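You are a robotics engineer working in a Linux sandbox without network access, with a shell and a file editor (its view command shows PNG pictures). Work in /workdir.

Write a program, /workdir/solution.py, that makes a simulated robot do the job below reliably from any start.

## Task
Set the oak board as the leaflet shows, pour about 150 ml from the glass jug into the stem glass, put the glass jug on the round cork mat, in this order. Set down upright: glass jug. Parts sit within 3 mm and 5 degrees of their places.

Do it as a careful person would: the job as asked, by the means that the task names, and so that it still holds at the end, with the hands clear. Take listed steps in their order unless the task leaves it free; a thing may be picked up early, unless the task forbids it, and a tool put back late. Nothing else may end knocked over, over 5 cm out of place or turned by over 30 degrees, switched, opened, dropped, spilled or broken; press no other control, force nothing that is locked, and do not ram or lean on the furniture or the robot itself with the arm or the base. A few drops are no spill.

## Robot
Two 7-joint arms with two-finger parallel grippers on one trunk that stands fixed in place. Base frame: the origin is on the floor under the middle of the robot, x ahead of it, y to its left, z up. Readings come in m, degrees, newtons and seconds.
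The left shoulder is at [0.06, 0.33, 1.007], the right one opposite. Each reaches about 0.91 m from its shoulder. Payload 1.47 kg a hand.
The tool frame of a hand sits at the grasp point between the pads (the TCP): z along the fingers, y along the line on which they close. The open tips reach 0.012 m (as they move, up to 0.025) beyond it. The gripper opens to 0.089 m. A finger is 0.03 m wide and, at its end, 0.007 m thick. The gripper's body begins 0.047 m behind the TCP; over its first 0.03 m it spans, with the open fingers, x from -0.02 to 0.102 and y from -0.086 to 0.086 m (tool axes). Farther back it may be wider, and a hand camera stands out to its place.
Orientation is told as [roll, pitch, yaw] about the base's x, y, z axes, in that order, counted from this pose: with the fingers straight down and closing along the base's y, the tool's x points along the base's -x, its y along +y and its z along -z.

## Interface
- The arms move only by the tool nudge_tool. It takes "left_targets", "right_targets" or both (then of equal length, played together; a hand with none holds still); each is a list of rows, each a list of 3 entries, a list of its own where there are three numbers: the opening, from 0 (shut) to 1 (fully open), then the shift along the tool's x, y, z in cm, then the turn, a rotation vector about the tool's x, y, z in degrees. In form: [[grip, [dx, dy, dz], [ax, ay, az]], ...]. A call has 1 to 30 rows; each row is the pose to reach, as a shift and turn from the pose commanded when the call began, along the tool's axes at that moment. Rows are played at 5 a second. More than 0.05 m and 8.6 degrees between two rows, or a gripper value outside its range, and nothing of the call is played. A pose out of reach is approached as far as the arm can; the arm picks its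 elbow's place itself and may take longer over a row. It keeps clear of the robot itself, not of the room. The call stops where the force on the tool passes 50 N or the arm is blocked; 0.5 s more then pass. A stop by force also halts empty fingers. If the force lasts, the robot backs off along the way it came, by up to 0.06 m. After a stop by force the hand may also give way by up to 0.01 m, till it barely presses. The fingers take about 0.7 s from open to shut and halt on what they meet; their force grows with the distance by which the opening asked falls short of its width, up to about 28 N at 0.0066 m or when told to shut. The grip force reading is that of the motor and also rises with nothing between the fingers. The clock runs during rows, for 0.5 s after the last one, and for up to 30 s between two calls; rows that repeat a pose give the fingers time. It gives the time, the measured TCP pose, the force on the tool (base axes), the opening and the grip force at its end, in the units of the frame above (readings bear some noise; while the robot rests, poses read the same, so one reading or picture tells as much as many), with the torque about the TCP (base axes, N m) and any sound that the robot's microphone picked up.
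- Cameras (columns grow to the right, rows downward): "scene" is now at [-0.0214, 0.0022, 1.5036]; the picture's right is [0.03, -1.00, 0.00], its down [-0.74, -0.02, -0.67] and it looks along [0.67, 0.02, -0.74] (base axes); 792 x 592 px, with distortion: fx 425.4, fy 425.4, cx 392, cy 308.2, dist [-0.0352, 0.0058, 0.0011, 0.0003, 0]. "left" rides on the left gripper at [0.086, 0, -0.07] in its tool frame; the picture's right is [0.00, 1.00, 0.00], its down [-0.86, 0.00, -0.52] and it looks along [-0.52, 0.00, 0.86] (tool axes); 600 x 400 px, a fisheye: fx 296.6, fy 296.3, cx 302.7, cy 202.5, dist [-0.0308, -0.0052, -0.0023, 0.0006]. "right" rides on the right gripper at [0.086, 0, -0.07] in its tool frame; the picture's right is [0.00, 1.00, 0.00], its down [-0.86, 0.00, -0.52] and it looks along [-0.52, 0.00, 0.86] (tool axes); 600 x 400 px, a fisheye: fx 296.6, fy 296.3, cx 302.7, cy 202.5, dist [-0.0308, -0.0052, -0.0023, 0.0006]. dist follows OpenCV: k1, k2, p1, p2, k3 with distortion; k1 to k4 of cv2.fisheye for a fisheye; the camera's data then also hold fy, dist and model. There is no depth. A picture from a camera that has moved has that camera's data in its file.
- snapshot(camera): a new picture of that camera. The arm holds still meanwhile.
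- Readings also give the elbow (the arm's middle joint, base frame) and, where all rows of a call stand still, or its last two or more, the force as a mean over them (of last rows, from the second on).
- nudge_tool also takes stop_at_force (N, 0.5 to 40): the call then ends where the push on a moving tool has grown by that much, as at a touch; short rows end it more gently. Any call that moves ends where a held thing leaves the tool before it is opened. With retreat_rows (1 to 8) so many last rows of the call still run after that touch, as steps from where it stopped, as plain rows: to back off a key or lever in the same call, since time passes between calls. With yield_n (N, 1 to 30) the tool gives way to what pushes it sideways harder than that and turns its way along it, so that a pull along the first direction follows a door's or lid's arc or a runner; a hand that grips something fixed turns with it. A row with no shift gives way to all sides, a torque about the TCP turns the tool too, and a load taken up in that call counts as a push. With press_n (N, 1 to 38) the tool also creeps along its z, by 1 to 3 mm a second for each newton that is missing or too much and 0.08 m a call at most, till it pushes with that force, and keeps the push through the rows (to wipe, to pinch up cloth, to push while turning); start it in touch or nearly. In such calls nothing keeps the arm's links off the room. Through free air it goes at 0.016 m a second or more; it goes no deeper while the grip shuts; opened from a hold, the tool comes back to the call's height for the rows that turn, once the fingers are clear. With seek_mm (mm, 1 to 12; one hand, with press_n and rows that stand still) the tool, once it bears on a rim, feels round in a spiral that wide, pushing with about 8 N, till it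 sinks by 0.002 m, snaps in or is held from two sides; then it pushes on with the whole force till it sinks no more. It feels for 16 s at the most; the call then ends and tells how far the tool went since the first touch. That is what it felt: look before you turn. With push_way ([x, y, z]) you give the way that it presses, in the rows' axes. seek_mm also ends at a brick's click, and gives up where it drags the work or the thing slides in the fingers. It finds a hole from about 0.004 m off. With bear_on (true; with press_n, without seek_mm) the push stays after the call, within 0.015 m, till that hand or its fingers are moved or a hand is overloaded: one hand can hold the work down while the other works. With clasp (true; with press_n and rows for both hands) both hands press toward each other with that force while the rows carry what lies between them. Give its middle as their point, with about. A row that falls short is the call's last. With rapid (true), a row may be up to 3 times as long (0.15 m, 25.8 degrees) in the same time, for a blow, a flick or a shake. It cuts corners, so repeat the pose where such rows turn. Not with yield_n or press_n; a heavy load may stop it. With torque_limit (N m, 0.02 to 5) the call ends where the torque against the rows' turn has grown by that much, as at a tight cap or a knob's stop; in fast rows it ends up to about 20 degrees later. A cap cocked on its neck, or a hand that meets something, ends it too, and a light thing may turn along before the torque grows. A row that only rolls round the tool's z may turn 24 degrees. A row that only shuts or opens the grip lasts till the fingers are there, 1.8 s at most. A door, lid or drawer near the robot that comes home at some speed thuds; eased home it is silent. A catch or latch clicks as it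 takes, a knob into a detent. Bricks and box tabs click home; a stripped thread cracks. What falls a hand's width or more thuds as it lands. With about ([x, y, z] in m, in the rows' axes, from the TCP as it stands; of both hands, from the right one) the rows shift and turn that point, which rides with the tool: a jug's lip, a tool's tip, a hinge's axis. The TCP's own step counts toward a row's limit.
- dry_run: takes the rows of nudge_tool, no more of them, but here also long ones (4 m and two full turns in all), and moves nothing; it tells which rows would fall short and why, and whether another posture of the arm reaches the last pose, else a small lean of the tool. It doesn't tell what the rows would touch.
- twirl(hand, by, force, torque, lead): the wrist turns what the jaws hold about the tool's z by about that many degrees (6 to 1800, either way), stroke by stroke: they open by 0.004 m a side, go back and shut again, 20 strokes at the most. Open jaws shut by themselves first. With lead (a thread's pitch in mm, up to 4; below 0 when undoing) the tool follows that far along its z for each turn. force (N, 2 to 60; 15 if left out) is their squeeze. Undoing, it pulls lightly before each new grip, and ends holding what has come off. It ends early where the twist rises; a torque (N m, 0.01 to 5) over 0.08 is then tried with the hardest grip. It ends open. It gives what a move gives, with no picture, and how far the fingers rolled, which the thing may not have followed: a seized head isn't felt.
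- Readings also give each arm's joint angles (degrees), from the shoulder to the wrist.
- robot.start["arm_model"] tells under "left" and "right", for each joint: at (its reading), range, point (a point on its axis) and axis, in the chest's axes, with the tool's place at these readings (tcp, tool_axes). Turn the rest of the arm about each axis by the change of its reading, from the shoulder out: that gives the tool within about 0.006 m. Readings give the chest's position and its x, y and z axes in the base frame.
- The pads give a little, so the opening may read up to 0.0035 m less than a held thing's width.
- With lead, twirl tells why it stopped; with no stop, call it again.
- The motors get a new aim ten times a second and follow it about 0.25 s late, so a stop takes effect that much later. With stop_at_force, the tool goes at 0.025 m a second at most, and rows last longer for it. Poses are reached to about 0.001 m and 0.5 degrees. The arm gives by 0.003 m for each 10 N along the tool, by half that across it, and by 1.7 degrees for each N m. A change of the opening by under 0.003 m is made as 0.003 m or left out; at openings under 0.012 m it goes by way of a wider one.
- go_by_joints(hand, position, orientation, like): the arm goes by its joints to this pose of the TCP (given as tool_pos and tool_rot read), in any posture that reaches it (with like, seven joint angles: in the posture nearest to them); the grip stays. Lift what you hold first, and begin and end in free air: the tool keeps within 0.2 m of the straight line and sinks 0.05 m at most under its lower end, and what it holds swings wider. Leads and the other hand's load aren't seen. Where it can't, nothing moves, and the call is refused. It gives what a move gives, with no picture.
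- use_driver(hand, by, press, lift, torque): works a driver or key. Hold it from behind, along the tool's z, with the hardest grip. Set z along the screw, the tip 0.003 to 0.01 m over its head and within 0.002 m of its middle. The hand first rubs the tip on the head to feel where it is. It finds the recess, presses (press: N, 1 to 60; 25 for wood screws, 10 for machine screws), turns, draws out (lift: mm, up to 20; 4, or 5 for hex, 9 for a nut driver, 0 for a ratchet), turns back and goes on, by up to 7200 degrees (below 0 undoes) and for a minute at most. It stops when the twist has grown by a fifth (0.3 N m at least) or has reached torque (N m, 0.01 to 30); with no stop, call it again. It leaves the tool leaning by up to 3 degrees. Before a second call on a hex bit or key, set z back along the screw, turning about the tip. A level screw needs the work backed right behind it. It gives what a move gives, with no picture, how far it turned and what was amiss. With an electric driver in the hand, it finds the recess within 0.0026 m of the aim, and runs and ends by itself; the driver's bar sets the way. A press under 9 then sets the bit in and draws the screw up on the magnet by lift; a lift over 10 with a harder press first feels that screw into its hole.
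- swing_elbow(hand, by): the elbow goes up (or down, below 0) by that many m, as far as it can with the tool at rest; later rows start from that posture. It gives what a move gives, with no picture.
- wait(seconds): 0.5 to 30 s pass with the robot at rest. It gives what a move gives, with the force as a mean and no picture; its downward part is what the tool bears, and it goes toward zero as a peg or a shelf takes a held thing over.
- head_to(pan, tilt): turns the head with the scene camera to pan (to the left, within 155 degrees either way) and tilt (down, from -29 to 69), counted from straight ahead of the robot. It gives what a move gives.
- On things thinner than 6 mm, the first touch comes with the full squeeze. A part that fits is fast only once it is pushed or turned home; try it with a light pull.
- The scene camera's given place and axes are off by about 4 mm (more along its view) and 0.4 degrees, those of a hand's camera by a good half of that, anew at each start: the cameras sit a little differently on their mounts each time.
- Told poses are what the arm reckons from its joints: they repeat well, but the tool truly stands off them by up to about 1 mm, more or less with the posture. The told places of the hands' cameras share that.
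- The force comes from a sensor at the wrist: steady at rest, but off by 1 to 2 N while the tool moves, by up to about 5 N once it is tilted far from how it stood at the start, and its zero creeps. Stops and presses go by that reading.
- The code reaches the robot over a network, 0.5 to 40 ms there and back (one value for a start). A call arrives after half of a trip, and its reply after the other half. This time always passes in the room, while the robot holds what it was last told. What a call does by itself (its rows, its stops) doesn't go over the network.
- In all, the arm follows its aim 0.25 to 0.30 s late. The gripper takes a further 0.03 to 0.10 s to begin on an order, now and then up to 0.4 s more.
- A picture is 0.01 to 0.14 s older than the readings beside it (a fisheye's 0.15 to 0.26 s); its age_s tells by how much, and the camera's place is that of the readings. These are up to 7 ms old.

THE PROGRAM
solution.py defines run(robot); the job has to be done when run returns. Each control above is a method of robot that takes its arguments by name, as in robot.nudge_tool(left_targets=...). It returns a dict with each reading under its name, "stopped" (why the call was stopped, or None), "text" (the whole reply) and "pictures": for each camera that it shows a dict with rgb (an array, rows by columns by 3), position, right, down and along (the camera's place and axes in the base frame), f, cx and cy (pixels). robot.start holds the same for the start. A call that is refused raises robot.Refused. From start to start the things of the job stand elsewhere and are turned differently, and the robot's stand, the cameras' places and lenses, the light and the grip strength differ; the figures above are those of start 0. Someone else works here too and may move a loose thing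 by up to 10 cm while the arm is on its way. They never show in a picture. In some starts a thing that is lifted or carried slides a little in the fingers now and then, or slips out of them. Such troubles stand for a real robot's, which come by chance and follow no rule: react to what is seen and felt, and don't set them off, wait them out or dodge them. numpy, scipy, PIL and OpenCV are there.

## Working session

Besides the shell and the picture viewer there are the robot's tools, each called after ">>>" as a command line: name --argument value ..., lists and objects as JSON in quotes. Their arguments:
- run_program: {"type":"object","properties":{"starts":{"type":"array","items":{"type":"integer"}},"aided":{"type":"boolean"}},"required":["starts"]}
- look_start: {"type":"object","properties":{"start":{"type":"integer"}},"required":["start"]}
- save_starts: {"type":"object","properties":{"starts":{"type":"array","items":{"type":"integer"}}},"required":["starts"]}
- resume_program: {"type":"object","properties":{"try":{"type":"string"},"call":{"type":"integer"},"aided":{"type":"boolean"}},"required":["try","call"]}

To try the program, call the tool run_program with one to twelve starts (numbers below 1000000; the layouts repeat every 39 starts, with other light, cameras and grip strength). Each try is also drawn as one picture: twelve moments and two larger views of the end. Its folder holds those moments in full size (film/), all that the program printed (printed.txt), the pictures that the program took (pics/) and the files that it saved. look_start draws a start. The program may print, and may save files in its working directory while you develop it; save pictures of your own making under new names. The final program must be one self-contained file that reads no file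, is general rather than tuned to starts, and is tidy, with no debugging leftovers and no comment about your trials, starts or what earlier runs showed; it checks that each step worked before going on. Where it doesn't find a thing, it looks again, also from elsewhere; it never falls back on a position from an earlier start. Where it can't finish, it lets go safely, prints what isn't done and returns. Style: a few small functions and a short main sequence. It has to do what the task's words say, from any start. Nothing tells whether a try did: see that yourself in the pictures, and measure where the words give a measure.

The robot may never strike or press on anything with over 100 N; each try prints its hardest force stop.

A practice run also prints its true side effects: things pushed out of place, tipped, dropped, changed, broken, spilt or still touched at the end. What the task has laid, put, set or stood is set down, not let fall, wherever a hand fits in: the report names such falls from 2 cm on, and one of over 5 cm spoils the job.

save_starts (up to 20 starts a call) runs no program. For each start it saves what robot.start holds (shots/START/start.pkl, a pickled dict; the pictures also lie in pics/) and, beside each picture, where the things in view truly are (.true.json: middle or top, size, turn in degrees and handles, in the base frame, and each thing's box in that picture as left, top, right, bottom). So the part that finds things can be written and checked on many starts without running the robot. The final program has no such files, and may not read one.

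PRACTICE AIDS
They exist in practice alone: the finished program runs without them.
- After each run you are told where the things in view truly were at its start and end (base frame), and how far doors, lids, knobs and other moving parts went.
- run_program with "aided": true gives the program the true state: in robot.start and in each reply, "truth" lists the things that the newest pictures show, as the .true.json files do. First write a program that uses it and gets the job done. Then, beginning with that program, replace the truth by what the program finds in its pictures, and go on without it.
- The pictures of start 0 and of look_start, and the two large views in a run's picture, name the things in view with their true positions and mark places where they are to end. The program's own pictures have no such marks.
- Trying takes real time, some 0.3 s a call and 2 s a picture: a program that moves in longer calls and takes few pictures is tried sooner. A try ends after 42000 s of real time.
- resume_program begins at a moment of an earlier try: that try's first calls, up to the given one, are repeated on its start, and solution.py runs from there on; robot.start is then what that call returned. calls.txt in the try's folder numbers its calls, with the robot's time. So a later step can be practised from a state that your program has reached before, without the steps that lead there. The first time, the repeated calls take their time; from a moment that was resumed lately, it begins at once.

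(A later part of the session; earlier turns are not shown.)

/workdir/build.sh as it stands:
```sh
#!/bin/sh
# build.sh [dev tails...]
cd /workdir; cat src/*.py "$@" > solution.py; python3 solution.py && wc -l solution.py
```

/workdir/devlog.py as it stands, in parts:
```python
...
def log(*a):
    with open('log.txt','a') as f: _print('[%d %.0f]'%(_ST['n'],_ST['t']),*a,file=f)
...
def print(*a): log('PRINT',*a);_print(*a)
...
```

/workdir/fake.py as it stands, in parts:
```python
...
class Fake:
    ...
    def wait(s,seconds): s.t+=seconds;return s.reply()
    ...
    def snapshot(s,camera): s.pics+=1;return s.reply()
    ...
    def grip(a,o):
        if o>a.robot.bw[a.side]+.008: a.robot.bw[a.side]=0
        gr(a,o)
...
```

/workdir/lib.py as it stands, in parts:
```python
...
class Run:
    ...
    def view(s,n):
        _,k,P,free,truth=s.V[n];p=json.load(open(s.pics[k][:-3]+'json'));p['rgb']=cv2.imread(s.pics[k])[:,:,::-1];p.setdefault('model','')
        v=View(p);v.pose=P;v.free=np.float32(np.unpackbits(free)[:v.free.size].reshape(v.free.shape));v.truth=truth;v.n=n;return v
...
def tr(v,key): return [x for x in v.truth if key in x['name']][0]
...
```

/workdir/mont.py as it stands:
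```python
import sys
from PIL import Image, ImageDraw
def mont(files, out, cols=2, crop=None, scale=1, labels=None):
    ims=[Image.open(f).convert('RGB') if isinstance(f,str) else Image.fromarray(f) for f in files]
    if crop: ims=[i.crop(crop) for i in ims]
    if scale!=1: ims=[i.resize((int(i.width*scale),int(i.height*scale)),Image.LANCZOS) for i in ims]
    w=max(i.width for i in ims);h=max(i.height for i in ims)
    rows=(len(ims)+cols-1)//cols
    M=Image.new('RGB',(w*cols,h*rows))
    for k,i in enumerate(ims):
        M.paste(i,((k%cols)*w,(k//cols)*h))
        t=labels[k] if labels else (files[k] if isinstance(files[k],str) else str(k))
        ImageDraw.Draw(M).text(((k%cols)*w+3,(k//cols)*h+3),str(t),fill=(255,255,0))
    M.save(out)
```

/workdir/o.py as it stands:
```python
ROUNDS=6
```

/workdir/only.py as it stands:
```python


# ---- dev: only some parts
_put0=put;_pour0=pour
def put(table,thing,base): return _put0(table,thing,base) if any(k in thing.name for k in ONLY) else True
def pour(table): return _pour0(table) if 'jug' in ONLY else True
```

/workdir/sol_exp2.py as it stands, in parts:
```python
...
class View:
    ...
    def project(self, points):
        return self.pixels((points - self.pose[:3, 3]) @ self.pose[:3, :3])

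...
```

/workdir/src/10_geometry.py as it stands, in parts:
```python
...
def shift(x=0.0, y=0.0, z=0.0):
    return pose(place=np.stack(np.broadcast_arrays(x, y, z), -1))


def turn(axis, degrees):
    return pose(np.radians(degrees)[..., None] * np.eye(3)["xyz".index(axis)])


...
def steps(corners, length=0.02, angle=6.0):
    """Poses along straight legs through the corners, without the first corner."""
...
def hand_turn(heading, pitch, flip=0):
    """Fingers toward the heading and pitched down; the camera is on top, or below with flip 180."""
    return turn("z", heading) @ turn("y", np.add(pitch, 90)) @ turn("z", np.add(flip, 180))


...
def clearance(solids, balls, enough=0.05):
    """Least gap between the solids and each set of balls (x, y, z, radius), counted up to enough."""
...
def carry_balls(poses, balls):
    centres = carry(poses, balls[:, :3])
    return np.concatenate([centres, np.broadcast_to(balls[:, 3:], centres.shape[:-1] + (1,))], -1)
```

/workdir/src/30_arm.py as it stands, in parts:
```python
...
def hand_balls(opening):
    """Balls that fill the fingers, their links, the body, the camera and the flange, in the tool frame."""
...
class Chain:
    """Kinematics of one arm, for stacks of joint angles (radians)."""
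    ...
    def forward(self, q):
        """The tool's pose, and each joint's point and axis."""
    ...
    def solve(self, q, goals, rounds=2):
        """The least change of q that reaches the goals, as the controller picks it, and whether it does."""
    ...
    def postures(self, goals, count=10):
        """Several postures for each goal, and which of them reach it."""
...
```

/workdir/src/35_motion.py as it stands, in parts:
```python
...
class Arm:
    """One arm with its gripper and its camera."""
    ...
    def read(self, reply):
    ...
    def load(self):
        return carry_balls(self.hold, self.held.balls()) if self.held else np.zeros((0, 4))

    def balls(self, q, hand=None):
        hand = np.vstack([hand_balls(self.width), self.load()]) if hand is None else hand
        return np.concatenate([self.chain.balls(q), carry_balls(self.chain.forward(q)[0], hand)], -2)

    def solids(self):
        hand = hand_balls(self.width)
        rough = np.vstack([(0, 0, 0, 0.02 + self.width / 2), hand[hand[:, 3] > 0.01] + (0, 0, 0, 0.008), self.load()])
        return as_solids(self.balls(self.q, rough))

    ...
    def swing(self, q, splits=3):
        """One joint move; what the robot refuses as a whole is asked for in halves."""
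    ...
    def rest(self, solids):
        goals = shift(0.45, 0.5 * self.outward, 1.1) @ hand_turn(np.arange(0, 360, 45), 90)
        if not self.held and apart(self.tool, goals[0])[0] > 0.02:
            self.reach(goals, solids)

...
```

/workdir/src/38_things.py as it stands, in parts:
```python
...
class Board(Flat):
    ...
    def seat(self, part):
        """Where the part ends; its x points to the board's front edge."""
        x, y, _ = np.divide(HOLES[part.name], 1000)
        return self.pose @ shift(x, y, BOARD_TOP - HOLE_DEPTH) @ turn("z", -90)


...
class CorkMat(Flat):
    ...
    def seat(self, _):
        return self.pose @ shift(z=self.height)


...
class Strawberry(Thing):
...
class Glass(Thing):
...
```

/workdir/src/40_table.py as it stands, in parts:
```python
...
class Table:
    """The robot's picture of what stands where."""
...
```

View /workdir/v/a.png

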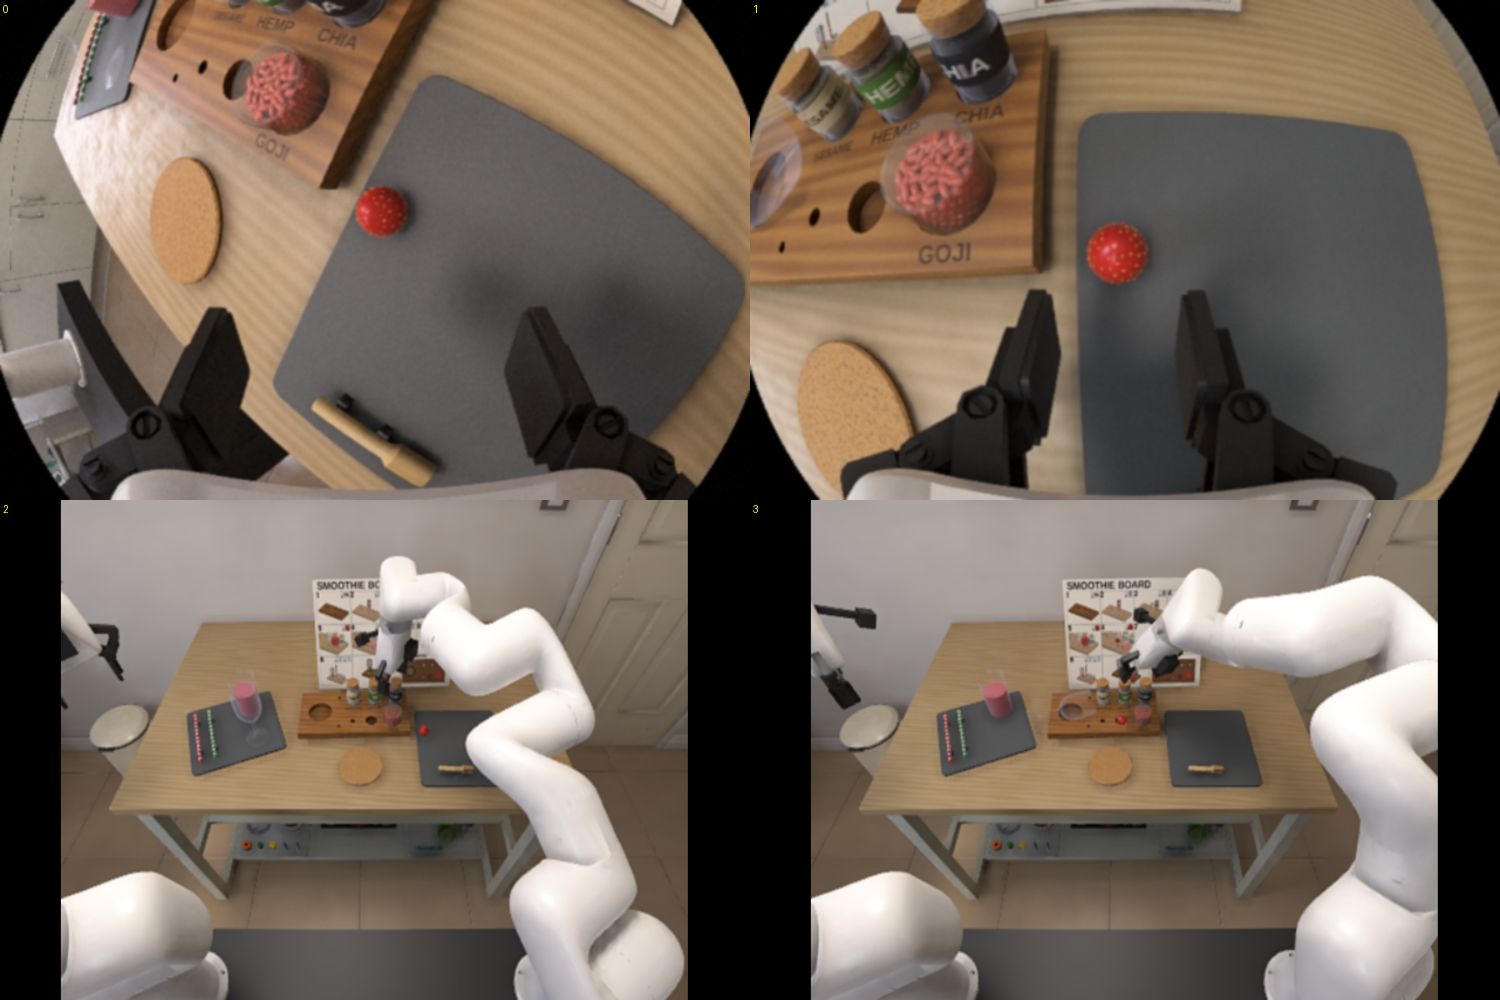

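```bash
cd /workdir && cat > q.py <<'EOF'
from lib import *
R=Run('024_start2');st=pickle.load(open('shots/2/start.pkl','rb'))
class Rb: start=st
a=Arm(Rb,'left');G=Glass('g');G.pose=[f for f in R.fits if f[1]=='glass'][0][2]
q=np.radians([66,41,-26,89,-38,25,79]);T=a.chain.forward(q)[0];print(T[:3,3])
goals = shift(0.45, 0.5, 1.1) @ hand_turn(np.arange(0, 360, 45), 90)
Q,ok=a.chain.postures(goals,4)
for g,qs in zip(goals,Q):
  for q0 in qs[:2]:
    t=np.linspace(0,1,60)[:,None];tr_=q0+(q-q0)*t
    c=clearance(G.solids(),carry_balls(steps([g,T],.01),hand_balls(.089)),.2)
    print(np.degrees(q0).round(),'joint %.0f cart %.0f'%(1000*clearance(G.solids(),a.balls(tr_),.2).min(),1000*c.min()))
EOF
python3 q.py; grep -c . runs/024_start2/calls.txt; grep "plan.*left" runs/024_start2/log.txt | head -3 | cut -c1-140
```

```text
[ 0.609 -0.153  0.897]
[-24. -10.   0. 106.   0.  84. -24.] joint 66 cart 126
[-26. -10.   2. 106.   0.  84. -24.] joint 64 cart 126
[-24. -10.   0. 106.   0.  84.  21.] joint 60 cart 138
[-26. -10.   3. 106.   0.  84.  21.] joint 58 cart 138
[-24. -10.   0. 106.   0.  84.  66.] joint 56 cart 135
[-26. -10.   3. 106.   0.  84.  66.] joint 54 cart 135
[-24. -10.   0. 106.   0.  84. 111.] joint 56 cart 131
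[-26. -10.   3. 106.   0.  84. 111.] joint 54 cart 131
[-24. -10.   0. 106.   0.  84. 156.] joint 55 cart 137
[-26. -10.   3. 106.   0.  84. 156.] joint 54 cart 137
[ -24.  -10.   -0.  106.   -0.   84. -159.] joint 57 cart 123
[ -26.  -10.    2.  106.    0.   84. -159.] joint 56 cart 123
[ -24.  -10.    0.  106.    0.   84. -114.] joint 60 cart 119
[ -26.  -10.    2.  106.    0.   84. -114.] joint 59 cart 119
[-24. -10.   0. 106.   0.  84. -69.] joint 64 cart 121
[-26. -10.   2. 106.   0.  84. -69.] joint 63 cart 121
356
[252 394] plan strawberry cost 3.93 left 0.029 pitch 45 camup 0.7 z 0.030 [ 66.  41. -26.  89. -38.  25.  79.] 1.0s
[294 464] plan strawberry cost 4.22 left 0.029 pitch 45 camup 0.7 z 0.030 [26. 36.  9. 74. -6. 80. 90.] 0.6s
[294 464] plan strawberry cost 3.93 left 0.029 pitch 45 camup 0.7 z 0.030 [  32.   28.    5.   88.  -12.   70. -149.] 0.3s
```

```bash
cd /workdir && cat > exp5.py <<'EOF'


def run(robot):
    a=Arm.__new__(Arm);a.robot,a.side,a.held=robot,'left',None
    import pickle
    a.chain=Chain(pickle.load(open('/workdir/shots/2/start.pkl','rb')),'left');a.read(robot.start)
    def say():
        r=robot.snapshot(camera='scene');print(r['left_joint angles'],r['left_tool_pos'],[x['centre'] for x in r['truth'] if 'stem' in x['name']])
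    say();a.swing(np.radians([66,41,-26,89,-38,25,79.]));say();a.wait(2);say()
EOF
./build.sh exp5.py
```

```text
1395 solution.py
```

>>> resume_program --try "024_start2" --call 254 --aided true

```text
start 2: the program crashed; ended at 398 s after 1 calls; force stops 0; side effects: none; picture: runs/025_start2/film.png
truly, at the start (base frame, m): oak board middle [0.731, 0.051, 0.752], turned -88.0 degrees; stem glass middle [0.646, 0.323, 0.833], turned -158.0 degrees; jar of sesame seeds middle [0.634, -0.211, 0.79], turned -2.0 degrees; jar of hemp seeds middle [0.595, -0.068, 0.76], turned 178.0 degrees; jar of chia seeds middle [0.7, -0.25, 0.79], turned -90.0 degrees; covered dish of goji berries middle [0.54, -0.383, 0.767], turned -72.0 degrees; garnish strawberry middle [0.662, -0.151, 0.761], turned -148.0 degrees; wooden seed scoop middle [0.53, -0.221, 0.762], turned 89.0 degrees; red paper straw middle [0.642, 0.495, 0.759], turned -68.0 degrees; green paper straw middle [0.657, 0.458, 0.759], turned -68.0 degrees; glass jug middle [0.771, 0.373, 0.808], turned -68.0 degrees; round cork mat top [0.554, 0.029, 0.748], turned -110.0 degrees
truly, at the end (base frame, m): oak board middle [0.731, 0.051, 0.752], turned -88.0 degrees; stem glass middle [0.646, 0.323, 0.833], turned -158.0 degrees; jar of sesame seeds middle [0.77, 0.053, 0.792], turned 28.0 degrees; jar of hemp seeds middle [0.772, -0.011, 0.792], turned -129.0 degrees; jar of chia seeds middle [0.774, -0.072, 0.792], turned -15.0 degrees; covered dish of goji berries middle [0.7, -0.062, 0.772], turned 107.0 degrees; garnish strawberry middle [0.662, -0.151, 0.761], turned -148.0 degrees; wooden seed scoop middle [0.53, -0.221, 0.762], turned 82.0 degrees; red paper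 straw middle [0.642, 0.495, 0.759], turned -68.0 degrees; green paper straw middle [0.657, 0.458, 0.759], turned -68.0 degrees; glass jug middle [0.771, 0.373, 0.808], turned -68.0 degrees; round cork mat top [0.554, 0.029, 0.748], turned -110.0 degrees; dark grey board middle [0.68, 0.401, 0.749], turned -158.0 degrees
Traceback (most recent call last):
  File "solution.py", line 1395, in run
    say();a.swing(np.radians([66,41,-26,89,-38,25,79.]));say();a.wait(2);say()
    ~~~^^
  File "solution.py", line 1394, in say
    r=robot.snapshot(camera='scene');print(r['left_joint angles'],r['left_tool_pos'],[x['centre'] for x in r['truth'] if 'stem' in x['name']])
                                           ~^^^^^^^^^^^^^^^^^^^^^
KeyError: 'left_joint angles'
```

```bash
cd /workdir && sed -i "s/r\['left_joint angles'\],r\['left_tool_pos'\]/np.degrees(a.q).round(),a.tool[:3,3]/" exp5.py && ./build.sh exp5.py
```

```text
1395 solution.py
```

>>> resume_program --try "024_start2" --call 254 --aided true

```text
start 2: the program ran to its end; ended at 404 s after 5 calls; force stops 0; side effects: none; picture: runs/026_start2/film.png
truly, at the start (base frame, m): oak board middle [0.731, 0.051, 0.752], turned -88.0 degrees; stem glass middle [0.646, 0.323, 0.833], turned -158.0 degrees; jar of sesame seeds middle [0.634, -0.211, 0.79], turned -2.0 degrees; jar of hemp seeds middle [0.595, -0.068, 0.76], turned 178.0 degrees; jar of chia seeds middle [0.7, -0.25, 0.79], turned -90.0 degrees; covered dish of goji berries middle [0.54, -0.383, 0.767], turned -72.0 degrees; garnish strawberry middle [0.662, -0.151, 0.761], turned -148.0 degrees; wooden seed scoop middle [0.53, -0.221, 0.762], turned 89.0 degrees; red paper straw middle [0.642, 0.495, 0.759],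 turned -68.0 degrees; green paper straw middle [0.657, 0.458, 0.759], turned -68.0 degrees; glass jug middle [0.771, 0.373, 0.808], turned -68.0 degrees; round cork mat top [0.554, 0.029, 0.748], turned -110.0 degrees
truly, at the end (base frame, m): oak board middle [0.731, 0.051, 0.752], turned -88.0 degrees; stem glass middle [0.646, 0.323, 0.833], turned -158.0 degrees; jar of sesame seeds middle [0.77, 0.053, 0.792], turned 28.0 degrees; jar of hemp seeds middle [0.772, -0.011, 0.792], turned -129.0 degrees; jar of chia seeds middle [0.774, -0.072, 0.792], turned -15.0 degrees; covered dish of goji berries middle [0.7, -0.062, 0.772], turned 107.0 degrees; garnish strawberry middle [0.662, -0.151, 0.761], turned -148.0 degrees; wooden seed scoop middle [0.53, -0.221, 0.762], turned 82.0 degrees; red paper straw middle [0.642, 0.495, 0.759], turned -68.0 degrees; green paper straw middle [0.657, 0.458, 0.759], turned -68.0 degrees; glass jug middle [0.771, 0.373, 0.808], turned -68.0 degrees; round cork mat top [0.554, 0.029, 0.748], turned -110.0 degrees; dark grey board middle [0.62, -0.25, 0.749], turned -90.0 degrees; round cork mat middle [0.554, 0.029, 0.744], turned -110.0 degrees; serving leaflet middle [0.95, -0.04, 0.873], turned -88.0 degrees
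[-24. -10.   0. 106.   0.  84.  22.] [0.4509 0.4991 1.1005] [[0.646, 0.323, 0.833]]
[ 66.  41. -26.  89. -38.  25.  79.] [ 0.6085 -0.153   0.8967] [[0.646, 0.323, 0.833]]
[ 66.  41. -26.  89. -38.  25.  79.] [ 0.6084 -0.153   0.8966] [[0.646, 0.323, 0.833]]
```

```bash
cd /workdir && sed -i "s/^    say();a.swing.*/    print(robot.start['text'][:200]);say();a.wait(.5);say()/" exp5.py && ./build.sh exp5.py; tail -6 runs/026_start2/calls.txt
```

```text
1395 solution.py
254 397.9 s wait
255 398.0 s snapshot
256 401.2 s go_by_joints
257 401.2 s snapshot
258 403.8 s wait
259 403.8 s snapshot
```

>>> resume_program --try "024_start2" --call 255 --aided true

```text
start 2: the program ran to its end; ended at 402 s after 3 calls; force stops 0; side effects: none; picture: runs/027_start2/film.png
truly, at the start (base frame, m): oak board middle [0.731, 0.051, 0.752], turned -88.0 degrees; stem glass middle [0.646, 0.323, 0.833], turned -158.0 degrees; jar of sesame seeds middle [0.634, -0.211, 0.79], turned -2.0 degrees; jar of hemp seeds middle [0.595, -0.068, 0.76], turned 178.0 degrees; jar of chia seeds middle [0.7, -0.25, 0.79], turned -90.0 degrees; covered dish of goji berries middle [0.54, -0.383, 0.767], turned -72.0 degrees; garnish strawberry middle [0.662, -0.151, 0.761], turned -148.0 degrees; wooden seed scoop middle [0.53, -0.221, 0.762], turned 89.0 degrees; red paper straw middle [0.642, 0.495, 0.759], turned -68.0 degrees; green paper straw middle [0.657, 0.458, 0.759], turned -68.0 degrees; glass jug middle [0.771, 0.373, 0.808], turned -68.0 degrees; round cork mat top [0.554, 0.029, 0.748], turned -110.0 degrees
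truly, at the end (base frame, m): oak board middle [0.731, 0.051, 0.752], turned -88.0 degrees; stem glass middle [0.646, 0.323, 0.833], turned -158.0 degrees; jar of sesame seeds middle [0.77, 0.053, 0.792], turned 28.0 degrees; jar of hemp seeds middle [0.772, -0.011, 0.792], turned -129.0 degrees; jar of chia seeds middle [0.774, -0.072, 0.792], turned -15.0 degrees; covered dish of goji berries middle [0.7, -0.062, 0.772], turned 107.0 degrees; garnish strawberry middle [0.662, -0.151, 0.761], turned -148.0 degrees; wooden seed scoop middle [0.53, -0.221, 0.762], turned 82.0 degrees; red paper straw middle [0.642, 0.495, 0.759], turned -68.0 degrees; green paper straw middle [0.657, 0.458, 0.759], turned -68.0 degrees; glass jug middle [0.771, 0.373, 0.808], turned -68.0 degrees; round cork mat top [0.554, 0.029, 0.748], turned -110.0 degrees; dark grey board middle [0.62, -0.25, 0.749], turned -90.0 degrees; round cork mat middle [0.554, 0.029, 0.744], turned -110.0 degrees; serving leaflet middle [0.95, -0.04, 0.873], turned -88.0 degrees
time: 401.1
left_tool_pos: [0.6101, -0.1481, 0.8907]
left_tool_rot: [-0.3, 45.1, 177.5]
left_force: [0.0, 0.4, -0.2]
left_ft_torque: [-0.04, -0.02, -0.04]
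left_width: 0.0889
left_finger_force: 0.0
lef
[ 66.  41. -26.  89. -38.  25.  79.] [ 0.6101 -0.1481  0.8907] [[0.646, 0.323, 0.833]]
[ 66.  41. -26.  89. -38.  25.  79.] [ 0.6101 -0.1483  0.8907] [[0.646, 0.323, 0.833]]
```

>>> resume_program --try "024_start2" --call 259 --aided true

```text
start 2: the program ran to its end; ended at 410 s after 3 calls; force stops 0; side effects: none; picture: runs/028_start2/film.png
truly, at the start (base frame, m): oak board middle [0.731, 0.051, 0.752], turned -88.0 degrees; stem glass middle [0.646, 0.323, 0.833], turned -158.0 degrees; jar of sesame seeds middle [0.634, -0.211, 0.79], turned -2.0 degrees; jar of hemp seeds middle [0.595, -0.068, 0.76], turned 178.0 degrees; jar of chia seeds middle [0.7, -0.25, 0.79], turned -90.0 degrees; covered dish of goji berries middle [0.54, -0.383, 0.767], turned -72.0 degrees; garnish strawberry middle [0.662, -0.151, 0.761], turned -148.0 degrees; wooden seed scoop middle [0.53, -0.221, 0.762], turned 89.0 degrees; red paper straw middle [0.642, 0.495, 0.759], turned -68.0 degrees; green paper straw middle [0.657, 0.458, 0.759], turned -68.0 degrees; glass jug middle [0.771, 0.373, 0.808], turned -68.0 degrees; round cork mat top [0.554, 0.029, 0.748], turned -110.0 degrees
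truly, at the end (base frame, m): oak board middle [0.731, 0.051, 0.752], turned -88.0 degrees; stem glass middle [0.646, 0.323, 0.833], turned -158.0 degrees; jar of sesame seeds middle [0.77, 0.053, 0.792], turned 28.0 degrees; jar of hemp seeds middle [0.772, -0.011, 0.792], turned -129.0 degrees; jar of chia seeds middle [0.774, -0.072, 0.792], turned -15.0 degrees; covered dish of goji berries middle [0.7, -0.062, 0.772], turned 107.0 degrees; garnish strawberry middle [0.662, -0.151, 0.761], turned -148.0 degrees; wooden seed scoop middle [0.53, -0.221, 0.762], turned 82.0 degrees; red paper straw middle [0.642, 0.495, 0.759], turned -68.0 degrees; green paper straw middle [0.657, 0.458, 0.759], turned -68.0 degrees; glass jug middle [0.771, 0.373, 0.808], turned -68.0 degrees; round cork mat top [0.554, 0.029, 0.748], turned -110.0 degrees; dark grey board middle [0.62, -0.25, 0.749], turned -90.0 degrees; round cork mat middle [0.554, 0.029, 0.744], turned -110.0 degrees; serving leaflet middle [0.95, -0.04, 0.873], turned -88.0 degrees
time: 408.3
left_tool_pos: [0.6098, -0.1487, 0.8208]
left_tool_rot: [-0.2, 45.1, 178.0]
left_force: [-0.2, 0.3, -0.3]
left_mean force: [-0.09, 0.24, -0.23]
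left_ft_torque: [-0.05, -0.03, -0.03]
left_w
[ 67.  50. -29.  88. -40.  20.  86.] [ 0.6098 -0.1487  0.8208] [[0.646, 0.323, 0.833]]
[ 67.  50. -29.  88. -40.  20.  86.] [ 0.6097 -0.1487  0.8208] [[0.646, 0.323, 0.833]]
```

```bash
cd /workdir && cat > q.py <<'EOF'
from lib import *
R=Run('024_start2')
for n in sorted(R.V):
    if 200<n<270: print(n,[(x['centre'],x['tilt'],x['yaw']) for x in R.V[n][4] if 'stem' in x['name'] or 'sesame' in x['name']])
EOF
python3 q.py | tail -8; awk '$1>=250 && $1<=259' runs/028_start2/calls.txt
```

```text
235 [([0.646, 0.323, 0.833], 0, -158.0), ([0.77, 0.053, 0.792], 0, 28.0)]
239 [([0.646, 0.323, 0.833], 0, -158.0), ([0.77, 0.053, 0.792], 0, 28.0)]
243 [([0.646, 0.323, 0.833], 0, -158.0), ([0.77, 0.053, 0.792], 0, 28.0)]
246 [([0.646, 0.323, 0.833], 0, -158.0), ([0.77, 0.053, 0.792], 0, 28.0)]
249 [([0.646, 0.323, 0.833], 0, -158.0), ([0.77, 0.053, 0.792], 0, 28.0)]
252 [([0.646, 0.323, 0.833], 0, -158.0), ([0.77, 0.053, 0.792], 0, 28.0)]
260 [([0.712, 0.164, 0.789], 80, -169.0), ([0.77, 0.053, 0.792], 0, 28.0)]
265 [([0.712, 0.164, 0.789], 80, -169.0), ([0.77, 0.053, 0.792], 0, 28.0)]
250 392.6 s go_by_joints
251 393.6 s wait
252 393.6 s snapshot
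253 396.9 s go_by_joints
254 397.9 s wait
255 401.1 s go_by_joints
256 402.1 s wait
257 403.6 s nudge_tool
258 407.3 s nudge_tool
259 408.3 s wait
```

```bash
cd /workdir && diff <(head -254 runs/024_start2/calls.txt) <(head -254 runs/025_start2/calls.txt) | head -6; cat > exp5.py <<'EOF'


def run(robot):
    r=robot.snapshot(camera='right');print([x['centre'] for x in r['truth'] if 'garnish' in x['name']])
EOF
./build.sh exp5.py; awk '$1>=146 && $1<=157' runs/024_start22/calls.txt | tr '\n' ';'
```

```text
1390 solution.py
146 236.7 s wait;147 236.7 s snapshot;148 239.3 s go_by_joints;149 240.3 s wait;150 241.8 s nudge_tool;151 245.6 s nudge_tool;152 246.6 s wait;153 246.6 s snapshot;154 250.2 s nudge_tool;155 251.5 s nudge_tool;156 251.5 s snapshot;157 253.6 s nudge_tool;
```

>>> resume_program --try "024_start22" --call 157 --aided true

```text
start 22: the program ran to its end; ended at 254 s after 1 calls; force stops 0; side effects: serve chia is still touched; picture: runs/029_start22/film.png
truly, at the start (base frame, m): oak board middle [0.644, 0.099, 0.752], turned -89.0 degrees; stem glass middle [0.694, 0.412, 0.833], turned -79.0 degrees; jar of sesame seeds middle [0.398, -0.066, 0.76], turned 177.0 degrees; jar of hemp seeds middle [0.614, -0.188, 0.79], turned -155.0 degrees; jar of chia seeds middle [0.507, -0.307, 0.79], turned -13.0 degrees; covered dish of goji berries middle [0.586, -0.384, 0.767], turned -9.0 degrees; garnish strawberry middle [0.453, -0.319, 0.761], turned -94.0 degrees; wooden seed scoop middle [0.43, -0.221, 0.762], turned 89.0 degrees; red paper straw middle [0.525, 0.439, 0.759], turned 11.0 degrees; green paper straw middle [0.564, 0.447, 0.759], turned 11.0 degrees; glass jug middle [0.668, 0.544, 0.808], turned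 11.0 degrees; round cork mat top [0.445, 0.12, 0.748], turned -111.0 degrees
truly, at the end (base frame, m): oak board middle [0.644, 0.099, 0.752], turned -89.0 degrees; stem glass middle [0.694, 0.412, 0.833], turned -79.0 degrees; jar of sesame seeds middle [0.684, 0.1, 0.792], turned 165.0 degrees; jar of hemp seeds middle [0.685, 0.038, 0.792], turned -95.0 degrees; jar of chia seeds middle [0.507, -0.307, 0.81], turned -13.0 degrees; covered dish of goji berries middle [0.586, -0.384, 0.767], turned -9.0 degrees; garnish strawberry middle [0.489, -0.237, 0.761], turned -94.0 degrees; wooden seed scoop middle [0.43, -0.221, 0.762], turned 86.0 degrees; red paper straw middle [0.525, 0.439, 0.759], turned 11.0 degrees; green paper straw middle [0.564, 0.447, 0.759], turned 11.0 degrees; glass jug middle [0.668, 0.544, 0.808], turned 11.0 degrees; round cork mat top [0.445, 0.12, 0.748], turned -111.0 degrees; dark grey board middle [0.52, -0.25, 0.749], turned -90.0 degrees; dark grey board middle [0.624, 0.459, 0.749], turned -79.0 degrees; round cork mat middle [0.445, 0.12, 0.744], turned -111.0 degrees
[[0.489, -0.237, 0.761]]
```

```bash
cd /workdir && cat > exp5.py <<'EOF'


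def run(robot):
    t=Table(robot);t.rest();a=t.arms[0];rng=np.random.default_rng(1)
    R=np.radians([-24,-10,0,106,0,84,22.]);Q=np.radians([66,41,-26,89,-38,25,79.])
    Q=a.chain.solve(Q,shift(.0016,.005,-.006)@a.chain.forward(Q)[0])[0]
    def go(q):
        t0=robot.wait(seconds=.5)['time'];q0=a.q;a.swing(q);t1=robot.snapshot(camera='scene');
        g=[x['centre'] for x in t1['truth'] if 'stem' in x['name']]
        return '%.1fs/%.0f/%.0f %s'%(t1['time']-t0,np.degrees(abs(q-q0).max()),np.degrees(abs(q-a.q).max()),'' if g==[[0.646, 0.323, 0.833]] else g)
    go(R)
    print([(go(Q+rng.normal(0,.002,7)*(i>2)),go(R)) for i in range(8)])
    share=np.linspace(0,1,11)[:,None];P=a.chain.forward(R+(Q-R)*share)[0][:,:3,3];print(norm(P-P[0]-(P[-1]-P[0])*share,axis=1).max())
    print([go(R+np.radians(d)) for d in ([0,0,0,0,0,0,90],[0]*7,[0,0,0,0,0,0,45],[0]*7,[45,0,0,0,0,0,0],[0]*7,[90,0,0,0,0,0,0],[0]*7)])
EOF
./build.sh exp5.py
```

```text
1400 solution.py
```

>>> run_program --starts '[2]' --aided true

```text
start 2: the program crashed; ended at 10 s after 7 calls; force stops 0; side effects: none; picture: runs/030_start2/film.png
truly, at the start (base frame, m): oak board middle [0.731, 0.051, 0.752], turned -88.0 degrees; stem glass middle [0.646, 0.323, 0.833], turned -158.0 degrees; jar of sesame seeds middle [0.634, -0.211, 0.79], turned -2.0 degrees; jar of hemp seeds middle [0.595, -0.068, 0.76], turned 178.0 degrees; jar of chia seeds middle [0.7, -0.25, 0.79], turned -90.0 degrees; covered dish of goji berries middle [0.54, -0.383, 0.767], turned -72.0 degrees; garnish strawberry middle [0.662, -0.151, 0.761], turned -148.0 degrees; wooden seed scoop middle [0.53, -0.221, 0.762], turned 89.0 degrees; red paper straw middle [0.642, 0.495, 0.759], turned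 -68.0 degrees; green paper straw middle [0.657, 0.458, 0.759], turned -68.0 degrees; glass jug middle [0.771, 0.373, 0.808], turned -68.0 degrees; round cork mat top [0.554, 0.029, 0.748], turned -110.0 degrees
truly, at the end (base frame, m): oak board middle [0.731, 0.051, 0.752], turned -88.0 degrees; stem glass middle [0.646, 0.323, 0.833], turned -158.0 degrees; jar of sesame seeds middle [0.634, -0.211, 0.79], turned -2.0 degrees; jar of hemp seeds middle [0.595, -0.068, 0.76], turned 178.0 degrees; jar of chia seeds middle [0.7, -0.25, 0.79], turned -90.0 degrees; covered dish of goji berries middle [0.54, -0.383, 0.767], turned -72.0 degrees; garnish strawberry middle [0.662, -0.151, 0.761], turned -148.0 degrees; wooden seed scoop middle [0.53, -0.221, 0.762], turned 89.0 degrees; red paper straw middle [0.642, 0.495, 0.759], turned -68.0 degrees; green paper straw middle [0.657, 0.458, 0.759], turned -68.0 degrees; glass jug middle [0.771, 0.373, 0.808], turned -68.0 degrees; round cork mat top [0.554, 0.029, 0.748], turned -110.0 degrees; dark grey board middle [0.68, 0.401, 0.749], turned -158.0 degrees
Traceback (most recent call last):
  File "solution.py", line 1397, in run
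    go(R)
    ~~^^^
  File "solution.py", line 1396, in go
    return '%.1fs/%.0f/%.0f %s'%(t1['time']-t0,np.degrees(abs(q-q0).max()),np.degrees(abs(q-a.q).max()),'' if g==[[0.646, 0.323, 0.833]] else g)
                                 ~~^^^^^^^^
KeyError: 'time'
```

```bash
cd /workdir && sed -i "s/a.swing(q);t1=robot.snapshot(camera='scene');/a.swing(q);t2=robot.wait(seconds=.5)['time']-1;t1=robot.snapshot(camera='scene')/;s/t1\['time'\]-t0/t2-t0/" exp5.py && ./build.sh exp5.py
```

```text
1400 solution.py
```

>>> run_program --starts '[2]' --aided true

```text
start 2: the program ran to its end; ended at 127 s after 106 calls; force stops 0; side effects: none; picture: runs/031_start2/film.png
truly, at the start (base frame, m): oak board middle [0.731, 0.051, 0.752], turned -88.0 degrees; stem glass middle [0.646, 0.323, 0.833], turned -158.0 degrees; jar of sesame seeds middle [0.634, -0.211, 0.79], turned -2.0 degrees; jar of hemp seeds middle [0.595, -0.068, 0.76], turned 178.0 degrees; jar of chia seeds middle [0.7, -0.25, 0.79], turned -90.0 degrees; covered dish of goji berries middle [0.54, -0.383, 0.767], turned -72.0 degrees; garnish strawberry middle [0.662, -0.151, 0.761], turned -148.0 degrees; wooden seed scoop middle [0.53, -0.221, 0.762], turned 89.0 degrees; red paper straw middle [0.642, 0.495, 0.759], turned -68.0 degrees; green paper straw middle [0.657, 0.458, 0.759], turned -68.0 degrees; glass jug middle [0.771, 0.373, 0.808], turned -68.0 degrees; round cork mat top [0.554, 0.029, 0.748], turned -110.0 degrees
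truly, at the end (base frame, m): oak board middle [0.731, 0.051, 0.752], turned -88.0 degrees; stem glass middle [0.646, 0.323, 0.833], turned -158.0 degrees; jar of sesame seeds middle [0.634, -0.211, 0.79], turned -2.0 degrees; jar of hemp seeds middle [0.595, -0.068, 0.76], turned 178.0 degrees; jar of chia seeds middle [0.7, -0.25, 0.79], turned -90.0 degrees; covered dish of goji berries middle [0.54, -0.383, 0.767], turned -72.0 degrees; garnish strawberry middle [0.662, -0.151, 0.761], turned -148.0 degrees; wooden seed scoop middle [0.53, -0.221, 0.762], turned 89.0 degrees; red paper straw middle [0.642, 0.495, 0.759], turned -68.0 degrees; green paper straw middle [0.657, 0.458, 0.759], turned -68.0 degrees; glass jug middle [0.771, 0.373, 0.808], turned -68.0 degrees; round cork mat top [0.554, 0.029, 0.748], turned -110.0 degrees; dark grey board middle [0.68, 0.401, 0.749], turned -158.0 degrees
[('3.3s/89/1 ', '2.6s/90/1 '), ('2.5s/89/0 ', '4.7s/90/1 '), ('3.2s/89/0 ', '3.2s/90/1 '), ('3.2s/89/1 ', '2.4s/89/1 '), ('2.4s/89/1 ', '2.4s/90/1 '), ('2.4s/89/0 ', '3.3s/90/1 '), ('3.2s/89/0 ', '3.2s/90/1 '), ('3.3s/89/0 ', '2.6s/90/1 ')]
0.18068623018791688
['2.5s/90/0 ', '2.5s/90/1 ', '1.6s/45/2 ', '1.6s/45/2 ', '1.6s/43/1 ', '2.4s/44/1 ', '3.2s/89/5 ', '3.2s/85/2 ']
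```

```bash
cd /workdir; cat > q.py <<'EOF'
from lib import *
ims=[];lab=[]
for s in (3,32,2,31,16,8):
    R=Run(f'024_start{s}');F=R.fits;ref=[f for f in F if f[1]=='ref strawberry'][-1];v=R.view(ref[0]);print(s,tr(v,'garnish'))
    c=np.int32(v.project(ref[2][None,:3,3])[0]);ims.append(cv2.resize(np.uint8(v.rgb)[c[1]-100:c[1]+60,c[0]-80:c[0]+80],(320,320)));lab.append(f'{s} {ref[0]}')
    f=[f for f in F if f[1]=='strawberry' and f[0]>ref[0]][0]
    for vv in f[3]:
        v=R.view(vv[0]);t=tr(v,'garnish');c=np.int32(v.project(np.array([t['centre']]))[0]);ims.append(cv2.resize(np.uint8(v.rgb)[c[1]-53:c[1]+53,c[0]-53:c[0]+53],(320,320),interpolation=cv2.INTER_CUBIC));lab.append(f'{s} {vv[0]} t{t["tilt"]}')
    b=tr(v,'oak');B=Board('b');B.pose=shift(*b['centre'][:2],.74)@turn('z',b['yaw']);print('  ',t['size'],1000*(t['centre']-B.seat(Strawberry('strawberry'))[:3,3]))
mont(ims,'v/a.png',8,labels=lab)
EOF
python3 q.py
```

```text
3 {'name': 'garnish strawberry', 'centre': [0.485, -0.288, 0.761], 'size': [0.029, 0.028, 0.027], 'yaw': -128.0, 'tilt': 0, 'foot_top_z': [0.748, 0.775]}
   [0.029, 0.028, 0.027] [ 1.42  -0.471 13.   ]
32 {'name': 'garnish strawberry', 'centre': [0.509, -0.521, 0.761], 'size': [0.029, 0.028, 0.027], 'yaw': 14.0, 'tilt': 0, 'foot_top_z': [0.748, 0.775]}
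   [0.029, 0.028, 0.027] [ 0.878 -0.656 13.   ]
2 {'name': 'garnish strawberry', 'centre': [0.662, -0.15, 0.761], 'size': [0.029, 0.028, 0.027], 'yaw': -147.0, 'tilt': 0, 'foot_top_z': [0.748, 0.775]}
   [0.029, 0.028, 0.027] [ 1.232  0.296 17.   ]
31 {'name': 'garnish strawberry', 'centre': [0.61, -0.187, 0.761], 'size': [0.029, 0.028, 0.027], 'yaw': 46.0, 'tilt': 0, 'foot_top_z': [0.748, 0.775]}
   [0.029, 0.028, 0.027] [-6.502  1.122 16.   ]
16 {'name': 'garnish strawberry', 'centre': [0.518, -0.541, 0.757], 'size': [0.029, 0.028, 0.027], 'yaw': -6.0, 'tilt': 46, 'foot_top_z': [0.738, 0.776]}
   [0.029, 0.028, 0.027] [ 1.395 -1.773 13.   ]
8 {'name': 'garnish strawberry', 'centre': [0.577, -0.217, 0.757], 'size': [0.029, 0.028, 0.027], 'yaw': -4.0, 'tilt': 27, 'foot_top_z': [0.738, 0.776]}
   [0.029, 0.028, 0.027] [-2.278 -1.357 13.   ]
```

View /workdir/v/a.png

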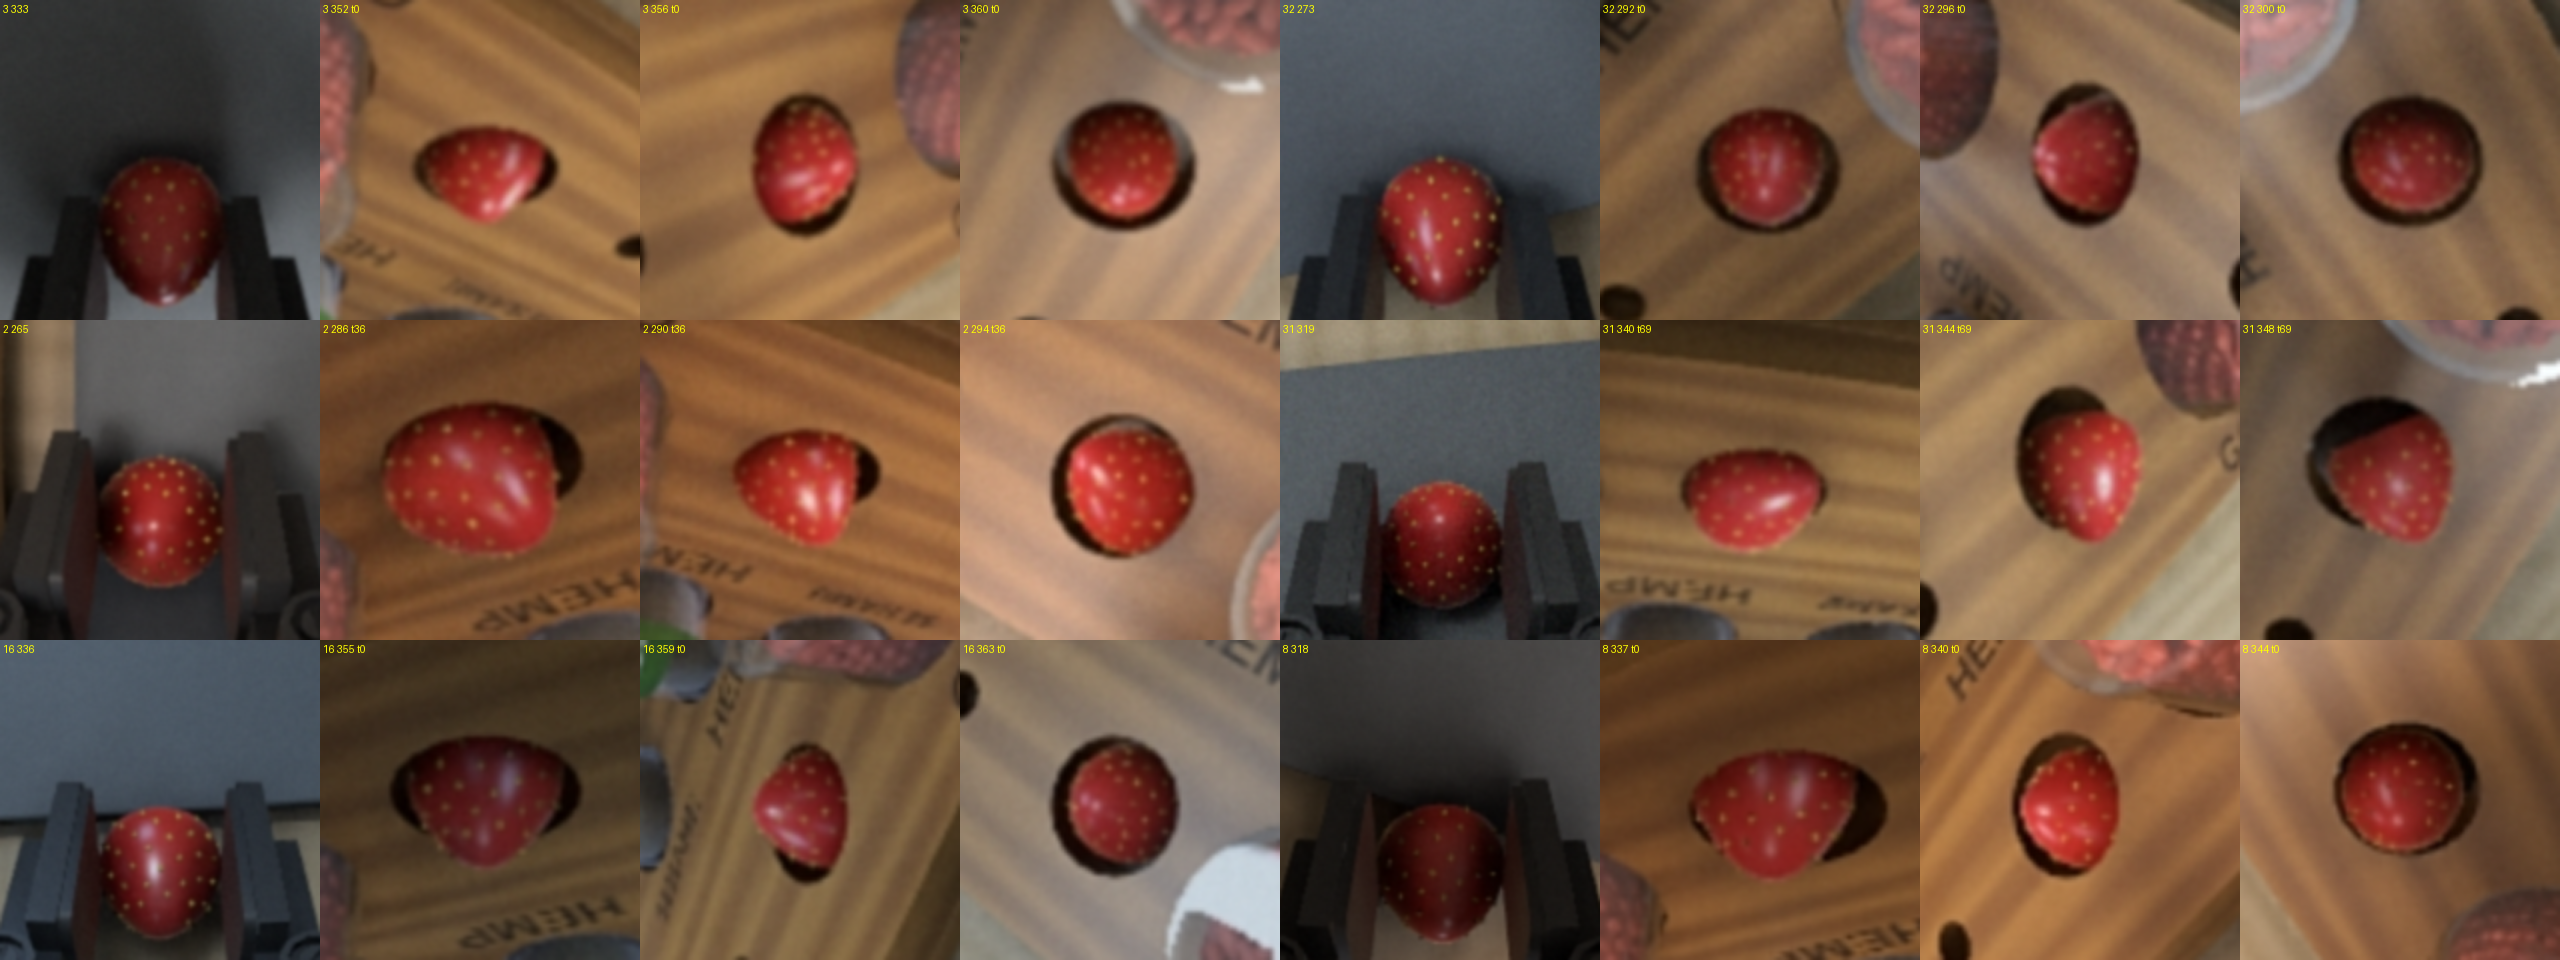

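```bash
cd /workdir && cat > exp5.py <<'EOF'


import os
_S=int(os.getcwd().split('start')[-1])
def _close(self,thing,width,grasp):
    low={3:28,32:28,0:27.5,15:27.5,10:27,22:26}[_S]
    for asked in np.arange(30,low-.1,-.5):
        out=[]
        for i in range(5):
            self.grip(asked/1000);a=(1000*self.width,self.squeeze);self.wait();out.append('%.1f/%.1f>%.1f/%.1f'%(*a,1000*self.width,self.squeeze))
            self.grip(0.041 if i%2 else 0.035)
        log('SQ',asked,*out)
    raise SystemError
Arm.close_on=_close
EOF
echo "ONLY=('strawberry',);ROUNDS=3" > o.py; ./build.sh exp5.py only.py o.py devlog.py
```

```text
Traceback (most recent call last):
  File "/workdir/solution.py", line 1390, in <module>
    _S=int(os.getcwd().split('start')[-1])
ValueError: invalid literal for int() with base 10: '/workdir'
```

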